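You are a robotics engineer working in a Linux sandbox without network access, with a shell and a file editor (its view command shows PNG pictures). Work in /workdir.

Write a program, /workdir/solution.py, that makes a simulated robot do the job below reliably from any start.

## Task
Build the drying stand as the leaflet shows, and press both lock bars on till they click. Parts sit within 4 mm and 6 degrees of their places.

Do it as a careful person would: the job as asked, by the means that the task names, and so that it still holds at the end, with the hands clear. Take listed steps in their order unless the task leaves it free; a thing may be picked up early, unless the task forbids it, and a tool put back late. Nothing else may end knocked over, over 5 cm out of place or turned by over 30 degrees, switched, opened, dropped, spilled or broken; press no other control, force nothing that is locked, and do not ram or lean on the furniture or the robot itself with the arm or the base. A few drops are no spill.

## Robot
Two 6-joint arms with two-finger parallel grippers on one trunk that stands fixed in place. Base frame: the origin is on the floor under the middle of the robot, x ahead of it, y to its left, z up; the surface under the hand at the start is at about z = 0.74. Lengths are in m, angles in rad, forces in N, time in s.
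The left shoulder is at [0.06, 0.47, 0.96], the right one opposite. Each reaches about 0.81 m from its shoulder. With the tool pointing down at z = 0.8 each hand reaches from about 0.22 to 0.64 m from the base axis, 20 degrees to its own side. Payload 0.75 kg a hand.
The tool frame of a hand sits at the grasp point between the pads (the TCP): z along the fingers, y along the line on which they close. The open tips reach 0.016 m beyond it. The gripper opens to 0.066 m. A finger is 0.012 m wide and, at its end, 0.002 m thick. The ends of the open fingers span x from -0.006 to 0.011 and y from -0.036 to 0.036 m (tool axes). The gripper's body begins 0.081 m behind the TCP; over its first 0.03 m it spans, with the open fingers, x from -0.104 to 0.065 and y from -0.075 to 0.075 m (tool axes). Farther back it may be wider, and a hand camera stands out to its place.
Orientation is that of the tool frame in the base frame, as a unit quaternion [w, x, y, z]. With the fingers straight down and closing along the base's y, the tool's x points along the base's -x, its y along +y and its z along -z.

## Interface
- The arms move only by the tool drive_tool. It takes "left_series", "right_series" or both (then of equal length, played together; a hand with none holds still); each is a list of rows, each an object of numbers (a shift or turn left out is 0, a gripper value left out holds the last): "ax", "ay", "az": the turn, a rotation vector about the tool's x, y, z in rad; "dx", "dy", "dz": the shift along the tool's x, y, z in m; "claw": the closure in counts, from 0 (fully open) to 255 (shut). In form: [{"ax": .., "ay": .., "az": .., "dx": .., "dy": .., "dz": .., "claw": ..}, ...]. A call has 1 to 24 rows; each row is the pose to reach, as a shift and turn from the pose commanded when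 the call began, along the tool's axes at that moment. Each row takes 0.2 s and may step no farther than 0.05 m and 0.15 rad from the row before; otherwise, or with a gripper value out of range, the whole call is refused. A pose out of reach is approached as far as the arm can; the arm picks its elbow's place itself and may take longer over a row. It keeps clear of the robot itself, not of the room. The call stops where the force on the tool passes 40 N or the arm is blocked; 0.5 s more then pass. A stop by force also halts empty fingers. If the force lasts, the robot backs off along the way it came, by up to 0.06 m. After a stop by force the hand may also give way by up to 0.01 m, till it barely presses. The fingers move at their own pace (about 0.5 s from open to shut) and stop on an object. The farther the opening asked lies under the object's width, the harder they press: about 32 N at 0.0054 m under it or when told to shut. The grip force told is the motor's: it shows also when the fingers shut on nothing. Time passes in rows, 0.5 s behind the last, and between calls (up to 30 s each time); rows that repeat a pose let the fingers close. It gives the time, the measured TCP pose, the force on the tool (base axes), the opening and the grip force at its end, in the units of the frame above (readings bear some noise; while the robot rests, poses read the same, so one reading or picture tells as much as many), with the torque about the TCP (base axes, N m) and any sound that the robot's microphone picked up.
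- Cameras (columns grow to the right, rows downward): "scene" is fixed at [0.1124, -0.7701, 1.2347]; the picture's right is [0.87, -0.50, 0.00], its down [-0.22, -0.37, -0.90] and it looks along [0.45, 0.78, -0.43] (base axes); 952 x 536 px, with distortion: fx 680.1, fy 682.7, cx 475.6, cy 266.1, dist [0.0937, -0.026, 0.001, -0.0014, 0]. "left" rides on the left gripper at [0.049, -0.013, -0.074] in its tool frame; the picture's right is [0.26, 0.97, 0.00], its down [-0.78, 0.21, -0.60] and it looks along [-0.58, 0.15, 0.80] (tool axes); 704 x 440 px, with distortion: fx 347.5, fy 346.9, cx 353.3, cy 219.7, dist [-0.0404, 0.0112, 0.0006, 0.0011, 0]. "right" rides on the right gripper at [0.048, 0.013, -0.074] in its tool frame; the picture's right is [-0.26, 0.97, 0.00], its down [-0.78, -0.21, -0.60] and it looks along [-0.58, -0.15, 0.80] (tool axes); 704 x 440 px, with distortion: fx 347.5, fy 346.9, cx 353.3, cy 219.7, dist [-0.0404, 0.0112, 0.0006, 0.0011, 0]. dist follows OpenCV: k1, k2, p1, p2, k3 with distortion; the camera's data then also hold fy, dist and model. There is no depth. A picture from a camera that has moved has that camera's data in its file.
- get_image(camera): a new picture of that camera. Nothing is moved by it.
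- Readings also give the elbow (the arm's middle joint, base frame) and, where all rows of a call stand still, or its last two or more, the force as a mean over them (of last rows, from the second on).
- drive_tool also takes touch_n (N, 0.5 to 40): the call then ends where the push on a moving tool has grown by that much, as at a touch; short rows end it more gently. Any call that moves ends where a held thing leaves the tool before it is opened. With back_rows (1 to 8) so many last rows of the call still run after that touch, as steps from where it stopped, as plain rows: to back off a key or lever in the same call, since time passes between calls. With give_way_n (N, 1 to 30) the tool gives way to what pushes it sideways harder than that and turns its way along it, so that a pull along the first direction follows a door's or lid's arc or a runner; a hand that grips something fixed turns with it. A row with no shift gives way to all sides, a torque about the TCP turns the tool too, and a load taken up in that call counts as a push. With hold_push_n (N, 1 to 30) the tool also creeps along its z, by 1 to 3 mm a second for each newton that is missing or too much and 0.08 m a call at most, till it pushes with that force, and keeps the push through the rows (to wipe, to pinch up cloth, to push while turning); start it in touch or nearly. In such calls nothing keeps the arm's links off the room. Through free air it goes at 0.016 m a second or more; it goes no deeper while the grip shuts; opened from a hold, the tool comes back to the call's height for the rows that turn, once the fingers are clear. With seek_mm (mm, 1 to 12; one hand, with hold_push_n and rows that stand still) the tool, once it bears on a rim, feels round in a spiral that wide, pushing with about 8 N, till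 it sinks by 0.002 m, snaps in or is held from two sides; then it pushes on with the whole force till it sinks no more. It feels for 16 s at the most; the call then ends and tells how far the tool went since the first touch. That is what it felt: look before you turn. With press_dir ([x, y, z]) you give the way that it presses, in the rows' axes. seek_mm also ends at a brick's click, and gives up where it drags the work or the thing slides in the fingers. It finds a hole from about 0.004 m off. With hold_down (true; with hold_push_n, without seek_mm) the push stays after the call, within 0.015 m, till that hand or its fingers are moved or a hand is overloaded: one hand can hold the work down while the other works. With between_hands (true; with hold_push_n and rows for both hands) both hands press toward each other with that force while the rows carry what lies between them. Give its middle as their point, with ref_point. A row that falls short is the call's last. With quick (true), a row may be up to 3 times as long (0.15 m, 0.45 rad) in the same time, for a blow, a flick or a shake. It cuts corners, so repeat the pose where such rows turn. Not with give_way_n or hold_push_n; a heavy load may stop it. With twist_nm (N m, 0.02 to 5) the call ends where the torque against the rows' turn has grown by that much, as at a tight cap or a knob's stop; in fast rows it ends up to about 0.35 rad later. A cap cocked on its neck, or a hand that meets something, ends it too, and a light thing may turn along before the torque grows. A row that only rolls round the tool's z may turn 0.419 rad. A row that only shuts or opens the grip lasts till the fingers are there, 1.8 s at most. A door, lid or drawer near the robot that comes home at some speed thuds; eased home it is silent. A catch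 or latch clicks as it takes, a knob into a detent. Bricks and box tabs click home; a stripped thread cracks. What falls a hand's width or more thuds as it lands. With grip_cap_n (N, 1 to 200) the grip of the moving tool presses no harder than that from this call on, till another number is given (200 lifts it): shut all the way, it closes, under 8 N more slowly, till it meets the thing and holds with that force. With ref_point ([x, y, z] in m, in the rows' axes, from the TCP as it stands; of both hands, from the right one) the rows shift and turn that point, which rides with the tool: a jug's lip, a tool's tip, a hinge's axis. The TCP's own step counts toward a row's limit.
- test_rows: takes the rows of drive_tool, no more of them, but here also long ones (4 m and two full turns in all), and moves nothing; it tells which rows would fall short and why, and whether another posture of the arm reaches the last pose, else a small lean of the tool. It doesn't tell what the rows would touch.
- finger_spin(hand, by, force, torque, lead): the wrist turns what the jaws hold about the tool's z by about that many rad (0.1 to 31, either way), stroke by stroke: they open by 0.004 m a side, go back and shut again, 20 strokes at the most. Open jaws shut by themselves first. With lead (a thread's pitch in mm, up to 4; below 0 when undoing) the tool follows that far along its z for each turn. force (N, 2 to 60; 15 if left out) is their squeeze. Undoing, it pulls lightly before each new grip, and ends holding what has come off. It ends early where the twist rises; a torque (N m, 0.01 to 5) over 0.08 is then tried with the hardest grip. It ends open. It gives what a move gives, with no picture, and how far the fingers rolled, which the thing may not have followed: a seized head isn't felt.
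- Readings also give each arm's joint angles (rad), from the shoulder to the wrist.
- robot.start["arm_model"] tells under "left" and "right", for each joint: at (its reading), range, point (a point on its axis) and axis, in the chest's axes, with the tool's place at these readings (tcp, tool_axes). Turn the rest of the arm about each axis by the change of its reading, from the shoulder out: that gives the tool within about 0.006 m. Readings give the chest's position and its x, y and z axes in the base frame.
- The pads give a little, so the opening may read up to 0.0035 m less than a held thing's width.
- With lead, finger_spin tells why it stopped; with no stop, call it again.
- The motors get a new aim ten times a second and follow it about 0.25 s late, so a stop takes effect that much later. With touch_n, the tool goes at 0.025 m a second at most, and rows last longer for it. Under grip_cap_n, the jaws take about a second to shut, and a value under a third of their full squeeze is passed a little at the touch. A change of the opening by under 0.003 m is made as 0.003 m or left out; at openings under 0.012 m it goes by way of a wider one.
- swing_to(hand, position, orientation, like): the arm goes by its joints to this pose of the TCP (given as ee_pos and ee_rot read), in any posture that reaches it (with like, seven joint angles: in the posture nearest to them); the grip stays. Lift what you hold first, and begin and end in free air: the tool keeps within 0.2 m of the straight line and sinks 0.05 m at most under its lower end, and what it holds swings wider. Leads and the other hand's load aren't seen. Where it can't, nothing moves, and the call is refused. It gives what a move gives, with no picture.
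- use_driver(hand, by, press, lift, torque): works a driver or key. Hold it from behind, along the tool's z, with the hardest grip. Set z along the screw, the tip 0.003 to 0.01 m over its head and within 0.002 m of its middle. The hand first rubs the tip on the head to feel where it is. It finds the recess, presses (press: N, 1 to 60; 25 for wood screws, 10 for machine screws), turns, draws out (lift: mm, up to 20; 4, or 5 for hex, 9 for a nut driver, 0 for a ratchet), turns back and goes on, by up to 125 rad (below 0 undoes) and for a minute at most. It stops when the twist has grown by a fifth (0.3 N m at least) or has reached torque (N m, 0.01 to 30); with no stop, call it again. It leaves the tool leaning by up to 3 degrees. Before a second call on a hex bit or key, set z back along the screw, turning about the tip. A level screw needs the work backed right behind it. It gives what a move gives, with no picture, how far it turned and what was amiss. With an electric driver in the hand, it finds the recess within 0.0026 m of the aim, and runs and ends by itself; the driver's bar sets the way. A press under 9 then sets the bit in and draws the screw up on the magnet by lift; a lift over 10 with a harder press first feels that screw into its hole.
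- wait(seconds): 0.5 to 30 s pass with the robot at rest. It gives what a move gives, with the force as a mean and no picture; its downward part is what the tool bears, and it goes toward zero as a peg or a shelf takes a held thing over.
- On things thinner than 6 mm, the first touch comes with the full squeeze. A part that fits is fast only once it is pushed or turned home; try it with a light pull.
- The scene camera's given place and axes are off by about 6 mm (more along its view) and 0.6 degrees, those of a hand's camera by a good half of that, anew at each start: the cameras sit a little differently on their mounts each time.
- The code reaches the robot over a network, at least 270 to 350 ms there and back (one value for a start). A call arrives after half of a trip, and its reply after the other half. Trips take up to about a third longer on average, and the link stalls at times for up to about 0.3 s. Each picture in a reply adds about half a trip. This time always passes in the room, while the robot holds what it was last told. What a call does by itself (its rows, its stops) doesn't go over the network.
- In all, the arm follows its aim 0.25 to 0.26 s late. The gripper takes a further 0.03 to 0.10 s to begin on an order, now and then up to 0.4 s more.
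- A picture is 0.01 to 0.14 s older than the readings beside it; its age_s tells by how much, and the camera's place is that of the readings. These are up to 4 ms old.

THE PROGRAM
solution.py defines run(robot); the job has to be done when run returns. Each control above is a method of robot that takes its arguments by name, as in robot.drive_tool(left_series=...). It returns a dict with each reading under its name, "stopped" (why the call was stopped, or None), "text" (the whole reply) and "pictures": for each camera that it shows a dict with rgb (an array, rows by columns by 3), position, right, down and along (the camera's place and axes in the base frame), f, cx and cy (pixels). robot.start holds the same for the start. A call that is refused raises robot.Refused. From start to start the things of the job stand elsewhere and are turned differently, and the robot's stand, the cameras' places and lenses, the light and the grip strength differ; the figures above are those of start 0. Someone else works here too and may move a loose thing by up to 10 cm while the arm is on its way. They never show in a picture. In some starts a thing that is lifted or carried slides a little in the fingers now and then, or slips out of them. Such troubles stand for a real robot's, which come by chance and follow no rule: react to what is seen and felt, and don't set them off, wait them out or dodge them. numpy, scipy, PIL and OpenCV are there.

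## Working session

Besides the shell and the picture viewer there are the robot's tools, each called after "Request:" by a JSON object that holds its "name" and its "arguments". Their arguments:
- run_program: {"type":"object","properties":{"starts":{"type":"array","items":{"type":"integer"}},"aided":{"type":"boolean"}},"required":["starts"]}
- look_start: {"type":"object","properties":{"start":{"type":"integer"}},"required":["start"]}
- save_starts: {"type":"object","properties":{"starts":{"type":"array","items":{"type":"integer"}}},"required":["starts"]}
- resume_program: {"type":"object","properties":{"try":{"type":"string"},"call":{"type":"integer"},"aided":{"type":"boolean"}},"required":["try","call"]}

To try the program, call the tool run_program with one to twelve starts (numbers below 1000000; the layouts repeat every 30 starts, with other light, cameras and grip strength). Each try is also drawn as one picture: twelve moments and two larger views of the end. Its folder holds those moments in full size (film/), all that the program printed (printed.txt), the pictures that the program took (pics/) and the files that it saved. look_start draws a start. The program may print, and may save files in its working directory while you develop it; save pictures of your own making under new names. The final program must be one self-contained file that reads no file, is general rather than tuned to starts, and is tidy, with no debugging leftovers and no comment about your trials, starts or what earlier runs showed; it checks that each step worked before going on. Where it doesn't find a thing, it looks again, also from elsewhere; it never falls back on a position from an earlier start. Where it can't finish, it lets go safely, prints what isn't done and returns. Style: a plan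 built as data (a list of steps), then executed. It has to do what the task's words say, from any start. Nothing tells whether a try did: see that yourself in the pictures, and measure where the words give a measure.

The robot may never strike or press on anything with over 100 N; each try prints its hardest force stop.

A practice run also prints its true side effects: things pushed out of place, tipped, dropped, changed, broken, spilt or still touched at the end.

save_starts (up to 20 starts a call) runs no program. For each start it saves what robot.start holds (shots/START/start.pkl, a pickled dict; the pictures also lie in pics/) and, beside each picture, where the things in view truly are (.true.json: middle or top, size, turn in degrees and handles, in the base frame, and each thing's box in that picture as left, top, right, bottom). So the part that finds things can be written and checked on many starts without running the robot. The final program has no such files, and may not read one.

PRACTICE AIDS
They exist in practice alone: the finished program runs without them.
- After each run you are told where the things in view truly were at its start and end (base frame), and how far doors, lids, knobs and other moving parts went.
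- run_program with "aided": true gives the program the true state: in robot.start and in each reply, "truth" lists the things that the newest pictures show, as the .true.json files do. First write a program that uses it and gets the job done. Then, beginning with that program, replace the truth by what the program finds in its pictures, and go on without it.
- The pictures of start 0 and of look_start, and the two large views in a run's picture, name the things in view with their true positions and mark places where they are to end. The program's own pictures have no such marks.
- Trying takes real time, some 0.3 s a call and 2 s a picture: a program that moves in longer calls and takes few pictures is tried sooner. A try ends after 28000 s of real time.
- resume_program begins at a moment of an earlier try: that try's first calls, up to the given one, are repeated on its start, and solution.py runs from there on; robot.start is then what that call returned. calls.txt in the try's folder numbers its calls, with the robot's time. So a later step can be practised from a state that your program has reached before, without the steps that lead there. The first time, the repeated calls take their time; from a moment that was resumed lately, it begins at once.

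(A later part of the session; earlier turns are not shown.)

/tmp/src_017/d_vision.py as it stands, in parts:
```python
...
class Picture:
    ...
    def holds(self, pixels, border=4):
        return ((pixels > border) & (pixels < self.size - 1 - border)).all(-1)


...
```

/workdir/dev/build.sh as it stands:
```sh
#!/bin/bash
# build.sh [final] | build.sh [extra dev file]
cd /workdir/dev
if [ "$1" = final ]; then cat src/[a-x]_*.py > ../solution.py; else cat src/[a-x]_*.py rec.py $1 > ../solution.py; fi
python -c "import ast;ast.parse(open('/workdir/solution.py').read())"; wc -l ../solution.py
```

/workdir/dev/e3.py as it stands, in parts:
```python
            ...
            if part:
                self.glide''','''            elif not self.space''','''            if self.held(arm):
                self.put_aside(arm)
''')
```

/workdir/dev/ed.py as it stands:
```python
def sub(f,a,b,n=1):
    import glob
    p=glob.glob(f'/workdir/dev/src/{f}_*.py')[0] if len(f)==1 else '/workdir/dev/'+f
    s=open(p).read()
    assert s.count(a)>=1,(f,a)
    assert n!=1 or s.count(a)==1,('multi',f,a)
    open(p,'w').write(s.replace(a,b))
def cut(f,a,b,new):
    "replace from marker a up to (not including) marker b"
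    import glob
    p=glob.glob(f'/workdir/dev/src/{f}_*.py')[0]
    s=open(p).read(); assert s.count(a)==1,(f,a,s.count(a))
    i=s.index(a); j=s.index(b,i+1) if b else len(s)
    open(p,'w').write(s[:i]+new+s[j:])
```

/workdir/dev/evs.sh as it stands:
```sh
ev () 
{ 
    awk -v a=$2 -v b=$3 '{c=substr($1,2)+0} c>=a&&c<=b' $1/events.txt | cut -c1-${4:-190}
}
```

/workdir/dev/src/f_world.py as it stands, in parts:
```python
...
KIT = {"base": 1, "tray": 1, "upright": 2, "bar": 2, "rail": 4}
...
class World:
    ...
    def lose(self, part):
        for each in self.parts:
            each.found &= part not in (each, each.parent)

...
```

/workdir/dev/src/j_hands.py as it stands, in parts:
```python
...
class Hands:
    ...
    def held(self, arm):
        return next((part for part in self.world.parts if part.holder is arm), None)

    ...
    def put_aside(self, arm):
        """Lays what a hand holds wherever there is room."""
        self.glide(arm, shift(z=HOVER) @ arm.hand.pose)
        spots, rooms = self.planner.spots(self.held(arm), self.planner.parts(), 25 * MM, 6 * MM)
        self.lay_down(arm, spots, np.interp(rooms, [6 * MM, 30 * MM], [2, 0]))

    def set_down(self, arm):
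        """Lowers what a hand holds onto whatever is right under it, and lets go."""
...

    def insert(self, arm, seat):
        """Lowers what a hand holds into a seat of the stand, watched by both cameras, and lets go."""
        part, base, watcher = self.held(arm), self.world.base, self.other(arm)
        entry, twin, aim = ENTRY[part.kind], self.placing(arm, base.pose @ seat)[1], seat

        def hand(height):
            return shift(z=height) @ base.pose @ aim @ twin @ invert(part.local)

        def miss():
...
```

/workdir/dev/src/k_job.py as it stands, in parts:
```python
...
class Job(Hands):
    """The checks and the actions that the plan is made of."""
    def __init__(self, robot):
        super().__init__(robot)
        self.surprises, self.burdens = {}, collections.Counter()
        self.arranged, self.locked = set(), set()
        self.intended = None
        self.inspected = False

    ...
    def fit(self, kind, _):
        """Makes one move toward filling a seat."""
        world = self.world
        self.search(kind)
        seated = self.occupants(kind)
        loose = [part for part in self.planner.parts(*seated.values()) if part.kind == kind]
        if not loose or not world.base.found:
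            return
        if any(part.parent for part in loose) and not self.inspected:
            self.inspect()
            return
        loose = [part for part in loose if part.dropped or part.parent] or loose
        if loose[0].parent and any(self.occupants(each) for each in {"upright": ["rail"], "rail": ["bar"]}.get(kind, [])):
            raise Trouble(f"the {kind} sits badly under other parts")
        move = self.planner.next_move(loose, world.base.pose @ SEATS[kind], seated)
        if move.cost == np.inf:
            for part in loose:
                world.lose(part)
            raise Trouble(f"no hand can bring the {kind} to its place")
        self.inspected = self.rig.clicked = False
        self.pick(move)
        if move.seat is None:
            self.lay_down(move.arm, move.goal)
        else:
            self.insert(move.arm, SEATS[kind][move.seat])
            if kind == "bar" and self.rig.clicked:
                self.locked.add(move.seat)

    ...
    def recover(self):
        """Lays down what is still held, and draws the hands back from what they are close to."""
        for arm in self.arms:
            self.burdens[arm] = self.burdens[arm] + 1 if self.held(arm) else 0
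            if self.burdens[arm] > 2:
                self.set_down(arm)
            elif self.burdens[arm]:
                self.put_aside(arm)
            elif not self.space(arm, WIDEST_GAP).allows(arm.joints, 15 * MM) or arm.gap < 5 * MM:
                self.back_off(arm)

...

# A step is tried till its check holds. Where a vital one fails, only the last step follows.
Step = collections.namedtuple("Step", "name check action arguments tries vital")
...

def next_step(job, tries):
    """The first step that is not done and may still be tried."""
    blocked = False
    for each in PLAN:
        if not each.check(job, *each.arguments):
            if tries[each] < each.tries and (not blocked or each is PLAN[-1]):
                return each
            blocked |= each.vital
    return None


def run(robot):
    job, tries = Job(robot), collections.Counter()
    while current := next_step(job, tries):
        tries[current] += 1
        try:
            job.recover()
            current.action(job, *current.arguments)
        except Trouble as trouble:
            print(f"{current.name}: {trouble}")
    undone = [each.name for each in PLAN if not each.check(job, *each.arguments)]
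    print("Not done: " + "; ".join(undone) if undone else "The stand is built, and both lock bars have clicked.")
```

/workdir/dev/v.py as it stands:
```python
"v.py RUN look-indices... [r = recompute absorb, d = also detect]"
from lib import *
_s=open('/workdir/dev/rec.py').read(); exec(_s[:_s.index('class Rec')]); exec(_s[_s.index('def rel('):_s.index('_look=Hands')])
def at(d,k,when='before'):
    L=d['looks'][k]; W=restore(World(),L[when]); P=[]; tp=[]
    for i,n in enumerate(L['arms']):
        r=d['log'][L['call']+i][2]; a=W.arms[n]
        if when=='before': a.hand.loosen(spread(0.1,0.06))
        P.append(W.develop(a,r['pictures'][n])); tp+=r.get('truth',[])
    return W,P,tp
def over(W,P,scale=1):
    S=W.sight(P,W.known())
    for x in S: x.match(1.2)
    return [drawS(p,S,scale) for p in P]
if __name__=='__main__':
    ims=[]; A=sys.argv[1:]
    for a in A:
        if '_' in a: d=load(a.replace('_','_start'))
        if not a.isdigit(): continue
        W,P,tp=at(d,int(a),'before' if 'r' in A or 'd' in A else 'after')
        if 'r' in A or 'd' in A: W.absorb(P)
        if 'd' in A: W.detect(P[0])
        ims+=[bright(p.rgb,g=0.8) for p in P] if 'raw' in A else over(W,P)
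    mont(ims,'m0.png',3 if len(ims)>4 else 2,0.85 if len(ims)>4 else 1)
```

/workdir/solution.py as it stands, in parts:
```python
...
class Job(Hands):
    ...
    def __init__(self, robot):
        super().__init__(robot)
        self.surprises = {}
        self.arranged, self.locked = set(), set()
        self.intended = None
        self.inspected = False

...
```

```bash
cd /workdir/dev && python - <<'E'
from ed import *
sub('k','''            self.burdens[arm] = self.burdens[arm] + 1 if self.held(arm) else 0
            if self.burdens[arm] > 2:
                self.set_down(arm)
            elif self.burdens[arm]:
                self.put_aside(arm)
''','''            if self.held(arm):
                self.unload(arm)
''')
sub('k','''        self.surprises, self.burdens = {}, collections.Counter()
''','''        self.surprises = {}
''')
sub('k','''            for part in loose:
                world.lose(part)
''','''            for part in loose:
                part.found = part.parent is not None
''')
sub('j','''    def insert(self, arm, seat):''','''    def unload(self, arm):
        """Empties a hand: onto a free spot or, where that fails twice, right where it is."""
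        for way in (self.put_aside, self.put_aside, self.set_down):
            try:
                if self.held(arm):
                    way(arm)
            except Trouble as trouble:
                print(f"empty the {arm.name} hand: {trouble}")

    def insert(self, arm, seat):''')
cut('k','# A step is tried till','def next_step','''# A step is tried till its check holds. An aid only makes the rest easier; a duty is
# part of the job; where a vital step fails, only the last step follows.
Step = collections.namedtuple("Step", "name check action arguments tries role")
AID, DUTY, VITAL = range(3)

PLAN = [
    Step("find the base", Job.has_found, Job.find, ("board", "base"), 5, VITAL),
    *(Step(f"learn the {name} arm's errors", Job.is_calibrated, Job.calibrate, (name,), 6, AID) for name in ("right", "left")),
    Step("find all parts", Job.has_found, Job.find, tuple(KIT), 3, AID),
    Step("bring the base's recess within reach", Job.is_arranged, Job.arrange, ("tray",), 4, AID),
    Step("lay the tray into the base", Job.has_fitted, Job.fit, ("tray", 1), 10, VITAL),
    Step("bring the base within reach of both hands", Job.is_arranged, Job.arrange, ("upright", "rail", "bar"), 10, AID),
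    *(Step(f"stand upright {count} in its slot", Job.has_fitted, Job.fit, ("upright", count), 10, VITAL) for count in (1, 2)),
    *(Step(f"lay rail {count} into its notches", Job.has_fitted, Job.fit, ("rail", count), 10, VITAL) for count in (1, 2, 3, 4)),
    *(Step(f"set lock bar {count} on its pegs", Job.has_fitted, Job.fit, ("bar", count), 10, VITAL) for count in (1, 2)),
    Step("press both lock bars till they click", Job.has_locked, Job.lock, (2,), 3, DUTY),
    Step("look the stand over", Job.is_inspected, Job.inspect, (), 4, DUTY),
    Step("take the hands clear", Job.is_clear, Job.clear, (), 4, DUTY),
]


''')
sub('k','blocked |= each.vital','blocked |= each.role == VITAL')
sub('k','for each in PLAN if not each.check(job, *each.arguments)]','for each in PLAN if each.role != AID and not each.check(job, *each.arguments)]')
E
cat dist.py; cat dryall.sh; ./build.sh
```

```text
"dist.py RUNS...: displace the next part at random, count dead ends"
from v import *
import re
rng=np.random.default_rng(0); C=collections.Counter(); dead=[]
class J: pass
for run in sys.argv[2:]:
    nm=run.replace('_','_start'); d=load(nm)
    for g in [x for x in open(f'../runs/{nm}/events.txt') if ' grasp ' in x and 'base#' not in x]:
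        i=int(re.search(r'#(\d+)',g).group(1)); L=int(g.split()[1][1:])
        W=restore(World(),d['looks'][L-1]['after']); P=Planner(W); p=W.parts[i]; j=J(); j.world=W; j.planner=P
        if p.parent or not p.found: continue
        pose0=p.pose
        for rep in range(1 if p.kind=='rail' else 2):
            for _ in range(200):
                a=rng.uniform(0,6.28); r=rng.uniform(0.025,0.1); m=apply(pose0,p.shape.middle)
                T=shift(r*np.cos(a),r*np.sin(a))@shift(*m)@turn('z',rng.uniform(-20,20)*DEG)@shift(*-m)@pose0
                V=apply(T,p.shape.vertices)
                if W.overhang(V).max()<(0.04 if p.kind=='rail' else 0.015) and min(separation(p.shape,T[None],o,0.1)[0] for o in [*W.parts,*([W.cradles] if p.kind!='rail' else [])] if o is not p)>0.008 and W.base.shape.distance(apply(invert(W.base.pose),V)).min()>0.008: break
            else: continue
            p.put(T)
            seated=Job.occupants(j,p.kind); loose=[q for q in P.parts(*seated.values()) if q.kind==p.kind]
            if p.kind=='upright': cost=P.upright_moves(loose,W.base.pose@SEATS[p.kind],seated)[1]
            else: cost=P.next_move([p],W.base.pose@SEATS[p.kind],seated).cost
            C[p.kind,bool(cost<25)]+=1
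            if not cost<25:
                pk=min(P.picks(a,p).min() for a in P.arms); rc=min(reach(a,GRIPS[p.kind].around(p.pose)).min() for a in P.arms)
                dead.append((nm,L-1,i,T)); print(run,p.kind,xyy(shift(*apply(T,p.shape.middle))@turn('z',heading(T@invert(LYING[p.kind])))),'pick %.1f reach %.1f'%(pk,rc),'gap %.0f'%(1e3*separation(p.shape,T[None],W.base,0.2)[0]),flush=True)
            p.put(pose0)
print(sorted(C.items())); pickle.dump(dead,open(sys.argv[1],'wb'))
#!/bin/bash
cd /workdir/dev; echo "$@" | tr ' ' '\n' | xargs -P2 -I{} sh -c 'python dry.py {} > /tmp/dryout{}.txt 2>&1'
for n in "$@"; do grep -v '^Not\|^The' /tmp/dryout$n.txt | cut -c1-190 | uniq | tail -4; done
2408 ../solution.py
```

Request:
{"name": "run_program", "arguments": {"starts": [120,121,123,125,126,132,136,139,142,144,146,147]}}

```text
start 120: the program ran to its end; ended at 862 s after 384 calls; force stops 0; side effects: none; picture: runs/018_start120/film.png
truly, at the start (base frame, m): bamboo stand base middle [0.583, -0.09, 0.758], turned -90.0 degrees; drip tray middle [0.418, -0.09, 0.76], turned -88.0 degrees; stand upright middle [0.425, -0.298, 0.752], turned 2.0 degrees; stand upright middle [0.621, -0.298, 0.752], turned 2.0 degrees; bamboo rail middle [0.503, 0.169, 0.756], turned 0.0 degrees; bamboo rail middle [0.503, 0.135, 0.756], turned 0.0 degrees; bamboo rail middle [0.503, 0.101, 0.756], turned 0.0 degrees; bamboo rail middle [0.503, 0.067, 0.756], turned 0.0 degrees; lock bar middle [0.418, 0.026, 0.753], turned -90.0 degrees; lock bar middle [0.418, -0.206, 0.753], turned -90.0 degrees; stand parts board middle [0.523, -0.09, 0.748], turned -90.0 degrees; yellow t-shirt middle [0.571, 0.349, 0.772], its own corners (two of the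 hem, then the upper outer ends) [[0.492, 0.345, 0.741], [0.564, 0.353, 0.741], [0.62, 0.251, 0.741], [0.516, 0.426, 0.741]], the middle of its top edge [0.655, 0.327, 0.745], 20% lying open
truly, at the end (base frame, m): bamboo stand base middle [0.539, -0.088, 0.758], turned -110.0 degrees; drip tray middle [0.54, -0.089, 0.779], turned -110.0 degrees; stand upright middle [0.574, 0.006, 0.834], turned 70.0 degrees; stand upright middle [0.505, -0.182, 0.834], turned 70.0 degrees; bamboo rail middle [0.495, -0.071, 0.9], turned -110.0 degrees; bamboo rail middle [0.524, -0.083, 0.9], turned -110.0 degrees; bamboo rail middle [0.555, -0.093, 0.9], turned -110.0 degrees; bamboo rail middle [0.585, -0.104, 0.9], turned 70.0 degrees; lock bar middle [0.574, 0.006, 0.916], turned -110.0 degrees; lock bar middle [0.505, -0.182, 0.916], turned -110.0 degrees; yellow t-shirt middle [0.571, 0.349, 0.772], its own corners (two of the hem, then the upper outer ends) [[0.492, 0.345, 0.741], [0.564, 0.353, 0.741], [0.62, 0.251, 0.741], [0.516, 0.426, 0.741]], the middle of its top edge [0.655, 0.327, 0.745], 20% lying open
truly, parts that move: blue mailer right outer wall turns from 90 (shut) to 0 (open) degrees: 0 at the start, 0 to 0 on the way, 0 at the end; blue mailer right wall top turns from 90 (shut) to 0 (open) degrees: 0 at the start, 0 to 0 on the way, 0 at the end; blue mailer right inner wall turns from 90 (shut) to 0 (open) degrees: 0 at the start, 0 to 0 on the way, 0 at the end

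start 121: the program ran to its end; ended at 873 s after 404 calls; force stops 0; side effects: none; picture: runs/018_start121/film.png
truly, at the start (base frame, m): bamboo stand base middle [0.593, -0.044, 0.758], turned -83.0 degrees; drip tray middle [0.318, -0.04, 0.76], turned -88.0 degrees; stand upright middle [0.325, -0.248, 0.752], turned 3.0 degrees; stand upright middle [0.521, -0.248, 0.752], turned 3.0 degrees; bamboo rail middle [0.403, 0.219, 0.756], turned 0.0 degrees; bamboo rail middle [0.403, 0.185, 0.756], turned 0.0 degrees; bamboo rail middle [0.403, 0.151, 0.756], turned 0.0 degrees; bamboo rail middle [0.403, 0.117, 0.756], turned 0.0 degrees; lock bar middle [0.318, 0.076, 0.753], turned -90.0 degrees; lock bar middle [0.318, -0.156, 0.753], turned -90.0 degrees; yellow t-shirt middle [0.471, 0.399, 0.772], its own corners (two of the hem, then the upper outer ends) [[0.392, 0.395, 0.741], [0.464, 0.403, 0.741], [0.52, 0.301, 0.741], [0.416, 0.476, 0.741]], the middle of its top edge [0.555, 0.377, 0.745], 20% lying open; stand parts board middle [0.423, -0.04, 0.748], turned -90.0 degrees
truly, at the end (base frame, m): bamboo stand base middle [0.427, 0.001, 0.758], turned -163.0 degrees; drip tray middle [0.427, 0.001, 0.779], turned -163.0 degrees; stand upright middle [0.522, 0.03, 0.834], turned 17.0 degrees; stand upright middle [0.331, -0.028, 0.834], turned 17.0 degrees; bamboo rail middle [0.439, -0.045, 0.9], turned -163.0 degrees; bamboo rail middle [0.43, -0.015, 0.9], turned -163.0 degrees; bamboo rail middle [0.422, 0.016, 0.9], turned 17.0 degrees; bamboo rail middle [0.413, 0.047, 0.9], turned 17.0 degrees; lock bar middle [0.522, 0.03, 0.916], turned -163.0 degrees; lock bar middle [0.331, -0.028, 0.916], turned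 -164.0 degrees; yellow t-shirt middle [0.471, 0.399, 0.772], its own corners (two of the hem, then the upper outer ends) [[0.392, 0.395, 0.741], [0.464, 0.403, 0.741], [0.52, 0.301, 0.741], [0.416, 0.476, 0.741]], the middle of its top edge [0.555, 0.377, 0.745], 20% lying open

start 123: the program ran to its end; ended at 699 s after 333 calls; force stops 0; side effects: none; picture: runs/018_start123/film.png
truly, at the start (base frame, m): bamboo stand base middle [0.483, -0.04, 0.758], turned -90.0 degrees; drip tray middle [0.345, -0.044, 0.76], turned -88.0 degrees; stand upright middle [0.325, -0.248, 0.752], turned 2.0 degrees; stand upright middle [0.521, -0.248, 0.752], turned 2.0 degrees; bamboo rail middle [0.403, 0.219, 0.756], turned 0.0 degrees; bamboo rail middle [0.403, 0.185, 0.756], turned 0.0 degrees; bamboo rail middle [0.403, 0.151, 0.756], turned 0.0 degrees; bamboo rail middle [0.403, 0.117, 0.756], turned 0.0 degrees; lock bar middle [0.318, 0.076, 0.753], turned -90.0 degrees; lock bar middle [0.318, -0.156, 0.753], turned -90.0 degrees; stand parts board middle [0.423, -0.04, 0.748], turned -90.0 degrees
truly, at the end (base frame, m): bamboo stand base middle [0.483, -0.04, 0.758], turned -90.0 degrees; drip tray middle [0.483, -0.04, 0.779], turned -90.0 degrees; stand upright middle [0.483, -0.14, 0.835], turned 90.0 degrees; stand upright middle [0.483, 0.06, 0.834], turned -90.0 degrees; bamboo rail middle [0.531, -0.041, 0.9], turned 90.0 degrees; bamboo rail middle [0.499, -0.041, 0.9], turned 90.0 degrees; bamboo rail middle [0.467, -0.041, 0.9], turned -90.0 degrees; bamboo rail middle [0.435, -0.041, 0.9], turned -90.0 degrees; lock bar middle [0.483, 0.06, 0.916], turned -90.0 degrees; lock bar middle [0.483, -0.14, 0.916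], turned -90.0 degrees; yellow t-shirt middle [0.471, 0.399, 0.772], its own corners (two of the hem, then the upper outer ends) [[0.392, 0.395, 0.741], [0.464, 0.403, 0.741], [0.52, 0.301, 0.741], [0.416, 0.476, 0.741]], the middle of its top edge [0.555, 0.377, 0.745], 20% lying open

start 125: the program ran to its end; ended at 739 s after 345 calls; force stops 0; side effects: none; picture: runs/018_start125/film.png
truly, at the start (base frame, m): bamboo stand base middle [0.591, -0.075, 0.758], turned -10.0 degrees; drip tray middle [0.368, -0.09, 0.76], turned -88.0 degrees; stand upright middle [0.375, -0.298, 0.752], turned 2.0 degrees; stand upright middle [0.571, -0.298, 0.752], turned 2.0 degrees; bamboo rail middle [0.453, 0.169, 0.756], turned 0.0 degrees; bamboo rail middle [0.453, 0.135, 0.756], turned 0.0 degrees; bamboo rail middle [0.453, 0.101, 0.756], turned 0.0 degrees; bamboo rail middle [0.453, 0.067, 0.756], turned 0.0 degrees; lock bar middle [0.368, 0.026, 0.753], turned -90.0 degrees; lock bar middle [0.368, -0.206, 0.753], turned -90.0 degrees; stand parts board middle [0.473, -0.09, 0.748], turned -90.0 degrees
truly, at the end (base frame, m): bamboo stand base middle [0.454, -0.082, 0.758], turned -2.0 degrees; drip tray middle [0.453, -0.082, 0.779], turned 178.0 degrees; stand upright middle [0.554, -0.085, 0.834], turned -2.0 degrees; stand upright middle [0.354, -0.079, 0.834], turned -1.0 degrees; bamboo rail middle [0.456, -0.034, 0.9], turned -2.0 degrees; bamboo rail middle [0.455, -0.066, 0.9], turned -2.0 degrees; bamboo rail middle [0.453, -0.098, 0.9], turned -2.0 degrees; bamboo rail middle [0.452, -0.13, 0.9], turned -2.0 degrees; lock bar middle [0.354, -0.079, 0.916], turned -1.0 degrees; lock bar middle [0.554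, -0.085, 0.916], turned -2.0 degrees; yellow t-shirt middle [0.521, 0.349, 0.772], its own corners (two of the hem, then the upper outer ends) [[0.442, 0.345, 0.741], [0.514, 0.353, 0.741], [0.57, 0.251, 0.741], [0.466, 0.426, 0.741]], the middle of its top edge [0.605, 0.327, 0.745], 20% lying open; stand parts board middle [0.473, -0.09, 0.748], turned -90.0 degrees

start 126: the program ran to its end; ended at 774 s after 352 calls; force stops 1, the hardest at 41 N; side effects: none; picture: runs/018_start126/film.png
truly, at the start (base frame, m): bamboo stand base middle [0.545, -0.039, 0.758], turned 177.0 degrees; drip tray middle [0.318, -0.04, 0.76], turned -88.0 degrees; stand upright middle [0.326, -0.248, 0.752], turned 4.0 degrees; stand upright middle [0.522, -0.248, 0.752], turned 4.0 degrees; bamboo rail middle [0.468, 0.261, 0.748], turned -178.0 degrees; bamboo rail middle [0.403, 0.185, 0.756], turned 0.0 degrees; bamboo rail middle [0.403, 0.151, 0.756], turned 0.0 degrees; bamboo rail middle [0.403, 0.117, 0.756], turned 0.0 degrees; lock bar middle [0.538, -0.149, 0.753], turned -96.0 degrees; lock bar middle [0.318, -0.156, 0.753], turned -90.0 degrees; stand parts board middle [0.423, -0.04, 0.748], turned -90.0 degrees; yellow t-shirt middle [0.471, 0.4, 0.772], its own corners (two of the hem, then the upper outer ends) [[0.392, 0.395, 0.741], [0.464, 0.404, 0.741], [0.52, 0.301, 0.741], [0.416, 0.476, 0.741]], the middle of its top edge [0.555, 0.377, 0.745], 20% lying open
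truly, at the end (base frame, m): bamboo stand base middle [0.347, -0.03, 0.758], turned 176.0 degrees; drip tray middle [0.346, -0.031, 0.779], turned 176.0 degrees; stand upright middle [0.446, -0.037, 0.834], turned -4.0 degrees; stand upright middle [0.247, -0.023, 0.834], turned -4.0 degrees; bamboo rail middle [0.345, -0.078, 0.9], turned -4.0 degrees; bamboo rail middle [0.345, -0.046, 0.9], turned 176.0 degrees; bamboo rail middle [0.348, -0.015, 0.9], turned 176.0 degrees; bamboo rail middle [0.35, 0.017, 0.9], turned -4.0 degrees; lock bar middle [0.446, -0.037, 0.916], turned -4.0 degrees; lock bar middle [0.247, -0.023, 0.916], turned 176.0 degrees; yellow t-shirt middle [0.471, 0.4, 0.772], its own corners (two of the hem, then the upper outer ends) [[0.392, 0.395, 0.741], [0.464, 0.404, 0.741], [0.52, 0.301, 0.741], [0.416, 0.476, 0.741]], the middle of its top edge [0.555, 0.377, 0.745], 20% lying open

start 132: the program ran to its end; ended at 991 s after 443 calls; force stops 0; side effects: none; picture: runs/018_start132/film.png
truly, at the start (base frame, m): bamboo stand base middle [0.583, -0.09, 0.758], turned -90.0 degrees; drip tray middle [0.418, -0.09, 0.76], turned -88.0 degrees; stand upright middle [0.425, -0.298, 0.752], turned 2.0 degrees; stand upright middle [0.621, -0.298, 0.752], turned 2.0 degrees; bamboo rail middle [0.532, 0.218, 0.748], turned 5.0 degrees; bamboo rail middle [0.503, 0.135, 0.756], turned 0.0 degrees; bamboo rail middle [0.503, 0.101, 0.756], turned 0.0 degrees; bamboo rail middle [0.503, 0.067, 0.756], turned 0.0 degrees; lock bar middle [0.418, 0.026, 0.753], turned -90.0 degrees; lock bar middle [0.418, -0.206, 0.753], turned -90.0 degrees; stand parts board middle [0.523, -0.09, 0.748], turned -90.0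 degrees; yellow t-shirt middle [0.571, 0.349, 0.772], its own corners (two of the hem, then the upper outer ends) [[0.492, 0.345, 0.741], [0.564, 0.353, 0.741], [0.62, 0.251, 0.741], [0.516, 0.426, 0.741]], the middle of its top edge [0.655, 0.327, 0.745], 20% lying open
truly, at the end (base frame, m): bamboo stand base middle [0.541, -0.084, 0.758], turned -111.0 degrees; drip tray middle [0.54, -0.083, 0.779], turned -111.0 degrees; stand upright middle [0.576, 0.01, 0.834], turned 70.0 degrees; stand upright middle [0.506, -0.177, 0.834], turned 69.0 degrees; bamboo rail middle [0.495, -0.069, 0.9], turned -111.0 degrees; bamboo rail middle [0.525, -0.079, 0.9], turned -111.0 degrees; bamboo rail middle [0.556, -0.089, 0.9], turned 69.0 degrees; bamboo rail middle [0.586, -0.101, 0.9], turned 69.0 degrees; lock bar middle [0.576, 0.009, 0.916], turned -111.0 degrees; lock bar middle [0.506, -0.177, 0.916], turned -110.0 degrees; yellow t-shirt middle [0.571, 0.349, 0.772], its own corners (two of the hem, then the upper outer ends) [[0.492, 0.345, 0.741], [0.564, 0.353, 0.741], [0.62, 0.251, 0.741], [0.516, 0.426, 0.741]], the middle of its top edge [0.655, 0.327, 0.745], 20% lying open; stand parts board middle [0.523, -0.09, 0.748], turned -90.0 degrees

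start 136: the program ran to its end; ended at 744 s after 349 calls; force stops 0; side effects: none; picture: runs/018_start136/film.png
truly, at the start (base frame, m): bamboo stand base middle [0.533, -0.09, 0.758], turned -90.0 degrees; drip tray middle [0.368, -0.09, 0.76], turned -88.0 degrees; stand upright middle [0.376, -0.298, 0.752], turned 2.0 degrees; stand upright middle [0.572, -0.298, 0.752], turned 2.0 degrees; bamboo rail middle [0.453, 0.169, 0.756], turned 0.0 degrees; bamboo rail middle [0.462, 0.215, 0.748], turned -178.0 degrees; bamboo rail middle [0.453, 0.101, 0.756], turned 0.0 degrees; bamboo rail middle [0.453, 0.067, 0.756], turned 0.0 degrees; lock bar middle [0.368, 0.026, 0.753], turned -90.0 degrees; lock bar middle [0.368, -0.206, 0.753], turned -90.0 degrees; stand parts board middle [0.473, -0.09, 0.748], turned -90.0 degrees
truly, at the end (base frame, m): bamboo stand base middle [0.533, -0.09, 0.758], turned -90.0 degrees; drip tray middle [0.533, -0.09, 0.779], turned -90.0 degrees; stand upright middle [0.533, -0.19, 0.834], turned 90.0 degrees; stand upright middle [0.533, 0.01, 0.835], turned -90.0 degrees; bamboo rail middle [0.517, -0.089, 0.9], turned -90.0 degrees; bamboo rail middle [0.485, -0.09, 0.9], turned 90.0 degrees; bamboo rail middle [0.549, -0.089, 0.9], turned -90.0 degrees; bamboo rail middle [0.581, -0.089, 0.9], turned 90.0 degrees; lock bar middle [0.533, -0.19, 0.916], turned -90.0 degrees; lock bar middle [0.533, 0.011, 0.916], turned -90.0 degrees; yellow t-shirt middle [0.521, 0.35, 0.772], its own corners (two of the hem, then the upper outer ends) [[0.442, 0.345, 0.741], [0.514, 0.354, 0.741], [0.57, 0.251, 0.741], [0.466, 0.426, 0.741]], the middle of its top edge [0.605, 0.327, 0.745], 20%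 lying open; stand parts board middle [0.473, -0.09, 0.748], turned -90.0 degrees

start 139: the program ran to its end; ended at 793 s after 374 calls; force stops 0; side effects: none; picture: runs/018_start139/film.png
truly, at the start (base frame, m): bamboo stand base middle [0.483, -0.04, 0.758], turned -90.0 degrees; drip tray middle [0.318, -0.04, 0.76], turned -88.0 degrees; stand upright middle [0.325, -0.248, 0.752], turned 2.0 degrees; stand upright middle [0.521, -0.248, 0.752], turned 2.0 degrees; bamboo rail middle [0.403, 0.219, 0.756], turned 0.0 degrees; bamboo rail middle [0.403, 0.185, 0.756], turned 0.0 degrees; bamboo rail middle [0.403, 0.151, 0.756], turned 0.0 degrees; bamboo rail middle [0.403, 0.117, 0.756], turned 0.0 degrees; lock bar middle [0.318, 0.076, 0.753], turned -90.0 degrees; lock bar middle [0.318, -0.156, 0.753], turned -90.0 degrees; stand parts board middle [0.423, -0.04, 0.748], turned -90.0 degrees; yellow t-shirt middle [0.471, 0.399, 0.772], its own corners (two of the hem, then the upper outer ends) [[0.392, 0.395, 0.741], [0.464, 0.403, 0.741], [0.52, 0.301, 0.741], [0.416, 0.476, 0.741]], the middle of its top edge [0.555, 0.377, 0.745], 20% lying open
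truly, at the end (base frame, m): bamboo stand base middle [0.483, -0.04, 0.758], turned -90.0 degrees; drip tray middle [0.483, -0.04, 0.779], turned -90.0 degrees; stand upright middle [0.483, -0.14, 0.834], turned 90.0 degrees; stand upright middle [0.483, 0.06, 0.834], turned -90.0 degrees; bamboo rail middle [0.531, -0.041, 0.9], turned 90.0 degrees; bamboo rail middle [0.435, -0.04, 0.9], turned 90.0 degrees; bamboo rail middle [0.467, -0.039, 0.9], turned -90.0 degrees; bamboo rail middle [0.499, -0.039, 0.9], turned -90.0 degrees; lock bar middle [0.483, 0.06, 0.916], turned -90.0 degrees; lock bar middle [0.483, -0.14, 0.916], turned -90.0 degrees; yellow t-shirt middle [0.471, 0.399, 0.772], its own corners (two of the hem, then the upper outer ends) [[0.392, 0.395, 0.741], [0.464, 0.403, 0.741], [0.52, 0.301, 0.741], [0.416, 0.476, 0.741]], the middle of its top edge [0.555, 0.377, 0.745], 20% lying open

start 142: the program ran to its end; ended at 699 s after 325 calls; force stops 0; side effects: none; picture: runs/018_start142/film.png
truly, at the start (base frame, m): bamboo stand base middle [0.533, -0.04, 0.758], turned -90.0 degrees; drip tray middle [0.368, -0.04, 0.76], turned -88.0 degrees; stand upright middle [0.375, -0.248, 0.752], turned 2.0 degrees; stand upright middle [0.571, -0.248, 0.752], turned 2.0 degrees; bamboo rail middle [0.453, 0.219, 0.756], turned 0.0 degrees; bamboo rail middle [0.453, 0.185, 0.756], turned 0.0 degrees; bamboo rail middle [0.472, 0.257, 0.748], turned -2.0 degrees; bamboo rail middle [0.453, 0.117, 0.756], turned 0.0 degrees; lock bar middle [0.368, 0.076, 0.753], turned -90.0 degrees; lock bar middle [0.368, -0.156, 0.753], turned -90.0 degrees; yellow t-shirt middle [0.521, 0.399, 0.772], its own corners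 (two of the hem, then the upper outer ends) [[0.442, 0.395, 0.741], [0.514, 0.403, 0.741], [0.57, 0.301, 0.741], [0.466, 0.476, 0.741]], the middle of its top edge [0.605, 0.377, 0.745], 20% lying open; stand parts board middle [0.473, -0.04, 0.748], turned -90.0 degrees
truly, at the end (base frame, m): bamboo stand base middle [0.533, -0.04, 0.758], turned -90.0 degrees; drip tray middle [0.532, -0.04, 0.779], turned -90.0 degrees; stand upright middle [0.533, -0.14, 0.834], turned 90.0 degrees; stand upright middle [0.533, 0.06, 0.834], turned -90.0 degrees; bamboo rail middle [0.517, -0.041, 0.9], turned -90.0 degrees; bamboo rail middle [0.549, -0.04, 0.9], turned -90.0 degrees; bamboo rail middle [0.485, -0.036, 0.9], turned -90.0 degrees; bamboo rail middle [0.581, -0.039, 0.9], turned -90.0 degrees; lock bar middle [0.533, 0.06, 0.916], turned -90.0 degrees; lock bar middle [0.368, -0.156, 0.753], turned -90.0 degrees; yellow t-shirt middle [0.521, 0.399, 0.772], its own corners (two of the hem, then the upper outer ends) [[0.442, 0.395, 0.741], [0.514, 0.403, 0.741], [0.57, 0.301, 0.741], [0.466, 0.476, 0.741]], the middle of its top edge [0.605, 0.377, 0.745], 20% lying open
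truly, parts that move: blue mailer right front ear turns from 90 (shut) to 0 (open) degrees: -0 at the start, -0 to -0 on the way, -0 at the end

start 144: the program ran to its end; ended at 827 s after 385 calls; force stops 0; side effects: none; picture: runs/018_start144/film.png
truly, at the start (base frame, m): bamboo stand base middle [0.483, 0.06, 0.758], turned -90.0 degrees; drip tray middle [0.318, 0.06, 0.76], turned -88.0 degrees; stand upright middle [0.325, -0.148, 0.752], turned 2.0 degrees; stand upright middle [0.521, -0.148, 0.752], turned 2.0 degrees; bamboo rail middle [0.403, 0.319, 0.756], turned 0.0 degrees; bamboo rail middle [0.403, 0.285, 0.756], turned 0.0 degrees; bamboo rail middle [0.403, 0.251, 0.756], turned 0.0 degrees; bamboo rail middle [0.403, 0.217, 0.756], turned 0.0 degrees; lock bar middle [0.318, 0.176, 0.753], turned -90.0 degrees; lock bar middle [0.318, -0.056, 0.753], turned -90.0 degrees; yellow t-shirt middle [0.471, 0.499, 0.772], its own corners (two of the hem, then the upper outer ends) [[0.392, 0.495, 0.741], [0.464, 0.503, 0.741], [0.52, 0.401, 0.741], [0.416, 0.576, 0.741]], the middle of its top edge [0.555, 0.477, 0.745], 20% lying open; stand parts board middle [0.423, 0.06, 0.748], turned -90.0 degrees
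truly, at the end (base frame, m): bamboo stand base middle [0.483, 0.06, 0.758], turned -90.0 degrees; drip tray middle [0.483, 0.06, 0.779], turned -90.0 degrees; stand upright middle [0.482, -0.04, 0.834], turned 90.0 degrees; stand upright middle [0.483, 0.16, 0.835], turned -90.0 degrees; bamboo rail middle [0.499, 0.06, 0.9], turned 90.0 degrees; bamboo rail middle [0.531, 0.06, 0.9], turned 90.0 degrees; bamboo rail middle [0.467, 0.06, 0.9], turned 90.0 degrees; bamboo rail middle [0.435, 0.063, 0.9], turned -90.0 degrees; lock bar middle [0.483, 0.161, 0.916], turned -90.0 degrees; lock bar middle [0.482, -0.04, 0.916], turned -91.0 degrees; yellow t-shirt middle [0.471, 0.499, 0.772], its own corners (two of the hem, then the upper outer ends) [[0.392, 0.495, 0.741], [0.464, 0.503, 0.741], [0.52, 0.401, 0.741], [0.416, 0.576, 0.741]], the middle of its top edge [0.555, 0.477, 0.745], 20% lying open; stand parts board middle [0.423, 0.06, 0.748], turned -90.0 degrees

start 146: the program ran to its end; ended at 760 s after 352 calls; force stops 0; side effects: none; picture: runs/018_start146/film.png
truly, at the start (base frame, m): bamboo stand base middle [0.529, -0.085, 0.758], turned 170.0 degrees; drip tray middle [0.318, -0.09, 0.76], turned -88.0 degrees; stand upright middle [0.326, -0.298, 0.752], turned 2.0 degrees; stand upright middle [0.522, -0.298, 0.752], turned 2.0 degrees; bamboo rail middle [0.403, 0.169, 0.756], turned 0.0 degrees; bamboo rail middle [0.403, 0.135, 0.756], turned 0.0 degrees; bamboo rail middle [0.403, 0.101, 0.756], turned 0.0 degrees; bamboo rail middle [0.403, 0.067, 0.756], turned 0.0 degrees; lock bar middle [0.318, 0.026, 0.753], turned -90.0 degrees; lock bar middle [0.318, -0.206, 0.753], turned -90.0 degrees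; stand parts board middle [0.423, -0.09, 0.748], turned -90.0 degrees; yellow t-shirt middle [0.471, 0.35, 0.772], its own corners (two of the hem, then the upper outer ends) [[0.392, 0.345, 0.741], [0.464, 0.354, 0.741], [0.52, 0.251, 0.741], [0.416, 0.426, 0.741]], the middle of its top edge [0.555, 0.327, 0.745], 20% lying open
truly, at the end (base frame, m): bamboo stand base middle [0.352, -0.096, 0.758], turned 179.0 degrees; drip tray middle [0.351, -0.097, 0.779], turned 179.0 degrees; stand upright middle [0.252, -0.094, 0.834], turned -1.0 degrees; stand upright middle [0.452, -0.099, 0.834], turned -1.0 degrees; bamboo rail middle [0.351, -0.112, 0.9], turned 179.0 degrees; bamboo rail middle [0.354, -0.048, 0.9], turned -1.0 degrees; bamboo rail middle [0.352, -0.08, 0.9], turned -1.0 degrees; bamboo rail middle [0.349, -0.144, 0.9], turned -1.0 degrees; lock bar middle [0.252, -0.094, 0.916], turned -1.0 degrees; lock bar middle [0.452, -0.099, 0.916], turned 179.0 degrees; yellow t-shirt middle [0.471, 0.35, 0.772], its own corners (two of the hem, then the upper outer ends) [[0.392, 0.345, 0.741], [0.464, 0.354, 0.741], [0.52, 0.251, 0.741], [0.416, 0.426, 0.741]], the middle of its top edge [0.555, 0.327, 0.745], 20% lying open; stand parts board middle [0.423, -0.09, 0.748], turned -90.0 degrees

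start 147: the program ran to its end; ended at 1058 s after 495 calls; force stops 0; side effects: none; picture: runs/018_start147/film.png
truly, at the start (base frame, m): bamboo stand base middle [0.483, -0.09, 0.758], turned -90.0 degrees; drip tray middle [0.318, -0.09, 0.76], turned -88.0 degrees; stand upright middle [0.326, -0.298, 0.752], turned 2.0 degrees; stand upright middle [0.522, -0.298, 0.752], turned 2.0 degrees; bamboo rail middle [0.39, 0.204, 0.748], turned -180.0 degrees; bamboo rail middle [0.403, 0.135, 0.756], turned 0.0 degrees; bamboo rail middle [0.403, 0.101, 0.756], turned 0.0 degrees; bamboo rail middle [0.403, 0.067, 0.756], turned 0.0 degrees; lock bar middle [0.318, 0.026, 0.753], turned -90.0 degrees; lock bar middle [0.318, -0.206, 0.753], turned -90.0 degrees; stand parts board middle [0.423, -0.09, 0.748], turned -90.0 degrees; yellow t-shirt middle [0.471, 0.35, 0.772], its own corners (two of the hem, then the upper outer ends) [[0.392, 0.345, 0.741], [0.464, 0.354, 0.741], [0.52, 0.251, 0.741], [0.416, 0.426, 0.741]], the middle of its top edge [0.555, 0.327, 0.745], 20% lying open
truly, at the end (base frame, m): bamboo stand base middle [0.483, -0.09, 0.758], turned -90.0 degrees; drip tray middle [0.482, -0.09, 0.779], turned 90.0 degrees; stand upright middle [0.483, 0.011, 0.835], turned 90.0 degrees; stand upright middle [0.483, -0.19, 0.834], turned 90.0 degrees; bamboo rail middle [0.435, -0.089, 0.9], turned -90.0 degrees; bamboo rail middle [0.467, -0.089, 0.9], turned -90.0 degrees; bamboo rail middle [0.499, -0.091, 0.9], turned -90.0 degrees; bamboo rail middle [0.531, -0.091, 0.9], turned 90.0 degrees; lock bar middle [0.483, -0.19, 0.916], turned -91.0 degrees; lock bar middle [0.483, 0.011, 0.916], turned -90.0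 degrees; yellow t-shirt middle [0.471, 0.35, 0.772], its own corners (two of the hem, then the upper outer ends) [[0.392, 0.345, 0.741], [0.464, 0.354, 0.741], [0.52, 0.251, 0.741], [0.416, 0.426, 0.741]], the middle of its top edge [0.555, 0.327, 0.745], 20% lying open; stand parts board middle [0.423, -0.09, 0.748], turned -90.0 degrees
```

```bash
cd /workdir/dev; cat rep.sh; ./rep.sh 018 12
```

```text
#!/bin/bash
cd /workdir/runs
for d in $(ls -d $1_start* | sort -t t -k3 -n); do echo "== ${d#*start} $(grep -c ' grasp ' $d/events.txt) grasps $(grep -c SOUND $d/events.txt) sounds $(grep -h '^The stand\|^Not done' $d/printed.txt | cut -c1-50) $(tail -1 $d/events.txt | cut -d' ' -f1-3)"; grep -h 'TROUBLE\|STOP\|REFUSED\|Error' $d/events.txt | cut -c1-130 | head -${2:-5}; done
== 120 13 grasps 2 sounds The stand is built, and both lock bars have clicke c384 L78 t862
c151 L33 t370 STOP stopped in row 5 (right hand): the held thing left the tool; the commanded pose is now the measured one
c152 L33 t371 TROUBLE the upright is not between the fingers
== 121 15 grasps 2 sounds The stand is built, and both lock bars have clicke c404 L86 t873
c314 L67 t688 STOP stopped in row 5 (left hand): the held thing left the tool; the commanded pose is now the measured one
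== 123 11 grasps 2 sounds The stand is built, and both lock bars have clicke c333 L74 t699
c82 L22 t202 TROUBLE the upright is not where it was
== 125 11 grasps 2 sounds The stand is built, and both lock bars have clicke c345 L72 t738
== 126 12 grasps 2 sounds The stand is built, and both lock bars have clicke c352 L73 t774
c311 L65 t680 STOP stopped in row 7 (right hand): the force on the tool passed its limit at 41 N (the readings are from after the 
c312 L65 t681 TROUBLE the right arm was stopped in row 7 (right hand): the force on the tool passed its limit at 41 N (the reading
== 132 16 grasps 2 sounds The stand is built, and both lock bars have clicke c443 L89 t990
c117 L25 t313 STOP stopped in row 5 (right hand): the held thing left the tool; the commanded pose is now the measured one
c275 L56 t642 STOP stopped in row 7 (left hand): the held thing left the tool; the commanded pose is now the measured one
== 136 11 grasps 2 sounds The stand is built, and both lock bars have clicke c349 L73 t744
== 139 11 grasps 2 sounds The stand is built, and both lock bars have clicke c374 L77 t793
== 142 10 grasps 1 sounds Not done: lay rail 4 into its notches; set lock ba c325 L67 t699
c187 L40 t406 STOP stopped in row 5 (left hand): the held thing left the tool; the commanded pose is now the measured one
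c188 L40 t407 TROUBLE the rail is not between the fingers
== 144 13 grasps 3 sounds Not done: lay rail 4 into its notches c385 L86 t827
c85 L20 t202 STOP stopped in row 7 (left hand): the held thing left the tool; the commanded pose is now the measured one
c95 L22 t229 TROUBLE the upright is not where it was
c128 L30 t297 TROUBLE the upright is not where it was
== 146 11 grasps 2 sounds The stand is built, and both lock bars have clicke c352 L73 t760
== 147 15 grasps 2 sounds The stand is built, and both lock bars have clicke c495 L104 t1058
c45 L14 t126 STOP stopped in row 7 (right hand): the held thing left the tool; the commanded pose is now the measured one
c118 L29 t273 STOP stopped in row 5 (right hand): the held thing left the tool; the commanded pose is now the measured one
```

```bash
cd /workdir/dev && . ./evs.sh; ev ../runs/018_start142 175 330 150 | grep -v "glide err" | cut -c1-200; tail -1 ../runs/018_start144/events.txt; grep -v '^ *$' ../runs/018_start14[24]/printed.txt | cut -c1-200
```

```text
c175 L38 t379 grasp left rail#7 cost 1.6 lean 35 roll -0
c179 L38 t390   look l 0.7s rai9:0.52/99 
c181 L39 t393   look l 0.3s  
c186 L40 t403 insert left [ 0.    -0.016  0.155]
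c187 L40 t406 STOP stopped in row 5 (left hand): the held thing left the tool; the commanded pose is now the measured one
c188 L40 t407 TROUBLE the rail is not between the fingers
c188 L40 t407 back_off left
c191 L40 t412   look l 0.2s   LOST:rail
c191 L41 t412   FOUND rail[-54. 223.  10.]
c191 L41 t412 grasp left rail#7 cost 1.7 lean 35 roll -10
c194 L41 t419   look l 0.6s  
c196 L42 t422   look l 0.2s  
c201 L43 t432 insert left [ 0.    -0.016  0.155]
c204 L43 t446 watch right  
c207 L43 t452   look l+r 1.0s rai7:0.78/166 rai9:0.52/61 rai[-0.3 -1.6 41.2|-19.8 0.4 0.2]
c210 L44 t456   look l+r 1.3s rai7:0.84/167 rai9:0.52/63 rai[-0.6 -0.4 20.6|-20.0 -0.0 0.2]
c217 L45 t466   look l+r 0.9s rai7:0.81/167 rai9:0.53/63 rai[-0.7 -0.2 6.9|-20.0 0.4 -0.0]
c218 L46 t470 open_fingers left 0.02
c220 L46 t473 back_off left
c223 L46 t476   look l+r 1.0s rai9:0.53/63 
c223 L47 t476 grasp left rail#8 cost 1.1 lean 34 roll -10
c227 L47 t491   look l 0.5s  
c229 L48 t495   look l 0.4s  
c234 L49 t504 insert left [0.    0.016 0.155]
c237 L49 t518 watch right  
c240 L49 t522   look l+r 1.2s rai8:0.74/200 rai[0.3 -1.3 44.8|-9.9 0.2 0.1]
c243 L50 t526   look l+r 0.5s rai8:0.78/201 rai[0.1 -0.4 22.9|-9.9 -0.1 0.1]
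c247 L51 t531   look l+r 0.5s rai8:0.79/191 rai[-0.1 0.1 6.2|-9.8 -0.1 0.0]
c248 L52 t534 open_fingers left 0.02
c250 L52 t536 back_off left
c253 L52 t539   look l+r 1.2s  
c253 L53 t539 grasp left rail#9 cost 1.0 lean 32 roll -20
c257 L53 t555   look l 0.2s  
c259 L54 t559   look l 0.2s  
c264 L55 t568 insert left [0.    0.048 0.155]
c267 L55 t582 watch right  
c270 L55 t585   look l+r 0.6s rai9:0.74/193 rai[1.0 -0.4 44.3|9.8 0.7 0.1]
c273 L56 t588   look l+r 0.6s rai9:0.74/195 rai[-1.1 1.0 20.1|10.0 0.0 -0.1]
c277 L57 t592   look l+r 0.5s rai9:0.79/182 rai[0.1 0.0 6.6|10.2 -0.2 -0.1]
c278 L58 t596 open_fingers left 0.02
c280 L58 t598 back_off left
c283 L58 t601   look l+r 0.7s  
c283 L59 t601 grasp left bar#4 cost 0.9 lean -38 roll 0
c289 L59 t620   look l 0.4s rai7:0.45/11 rai8:0.50/11 rai9:0.53/28 
c291 L60 t623   look l 0.2s  
c296 L61 t633 insert left [0.1   0.    0.164]
c297 L61 t637 watch right  
c300 L61 t642   look l+r 0.6s bar4:0.79/219 bar[1.6 -1.2 38.4|0.1 -0.0 0.0]
c303 L62 t646   look l+r 0.4s bar4:0.77/207 bar[2.2 1.3 14.5|0.2 -0.0 -0.1]
c310 L63 t655   look l+r 0.7s bar4:0.77/205 bar[0.8 -0.1 0.4|0.1 0.1 0.2]
c311 L64 t658 press left
c312 L64 t660 SOUND snap
c312 L64 t660 open_fingers left 0.026000000000000002
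c314 L64 t663 back_off left
c317 L64 t666   look l+r 0.6s  
c317 L65 t666 inspect 
c317 L65 t666 examine 2
c321 L65 t680   look l 0.3s  
c324 L66 t692   look r 0.4s  
c325 L67 t699 END tra[-0.0 0.9 -0.9|0.2 0.1 0.5] upr[0.5 0.3 -0.6|0.2 -0.0 0.3] upr[0.5 0.1 -0.8|0.2 -0.3 0.1] bar[0.4 -0.3 -0.9|0.3 0.0 0.2] rai[1.0 
c385 L86 t827 END tra[0.0 -0.0 -0.1|0.5 -0.1 -0.2] upr[0.2 -0.1 -0.8|0.3 0.3 -0.0] upr[-0.3 0.6 -0.2|0.3 -0.1 -0.1] bar[-0.6 -0.2 -0.5|0.4 1.5 -0.7] bar[1.2 -1.2 -1.0|0.2 0.5 -0.0] rai[3.5 -1.1 -0.6|0.6 0.0 -0.1] rai[-0.1 -1.5 -0.8|0.3 -0.1 0.0] rai[-0.2 -0.4 -0.1|-0.2 0.2 -0.3] rai[0.1 -1.8 -0.6|0.1 0.0 0.2]
../runs/018_start142/printed.txt:lay rail 2 into its notches: the rail is not between the fingers
../runs/018_start142/printed.txt:lay rail 4 into its notches: the rail sits badly under other parts
../runs/018_start142/printed.txt:lay rail 4 into its notches: the rail sits badly under other parts
../runs/018_start142/printed.txt:lay rail 4 into its notches: the rail sits badly under other parts
../runs/018_start142/printed.txt:lay rail 4 into its notches: the rail sits badly under other parts
../runs/018_start142/printed.txt:lay rail 4 into its notches: the rail sits badly under other parts
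../runs/018_start142/printed.txt:lay rail 4 into its notches: the rail sits badly under other parts
../runs/018_start142/printed.txt:lay rail 4 into its notches: the rail sits badly under other parts
../runs/018_start142/printed.txt:lay rail 4 into its notches: the rail sits badly under other parts
../runs/018_start142/printed.txt:Not done: lay rail 4 into its notches; set lock bar 2 on its pegs; press both lock bars till they click
../runs/018_start144/printed.txt:stand upright 1 in its slot: the upright is not between the fingers
../runs/018_start144/printed.txt:stand upright 1 in its slot: the upright is not where it was
../runs/018_start144/printed.txt:stand upright 2 in its slot: the upright is not where it was
../runs/018_start144/printed.txt:lay rail 4 into its notches: the rail sits badly under other parts
../runs/018_start144/printed.txt:lay rail 4 into its notches: the rail sits badly under other parts
../runs/018_start144/printed.txt:lay rail 4 into its notches: the rail sits badly under other parts
../runs/018_start144/printed.txt:lay rail 4 into its notches: the rail sits badly under other parts
../runs/018_start144/printed.txt:lay rail 4 into its notches: the rail sits badly under other parts
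../runs/018_start144/printed.txt:lay rail 4 into its notches: the rail sits badly under other parts
../runs/018_start144/printed.txt:lay rail 4 into its notches: the rail sits badly under other parts
../runs/018_start144/printed.txt:lay rail 4 into its notches: the rail sits badly under other parts
../runs/018_start144/printed.txt:Not done: lay rail 4 into its notches
```

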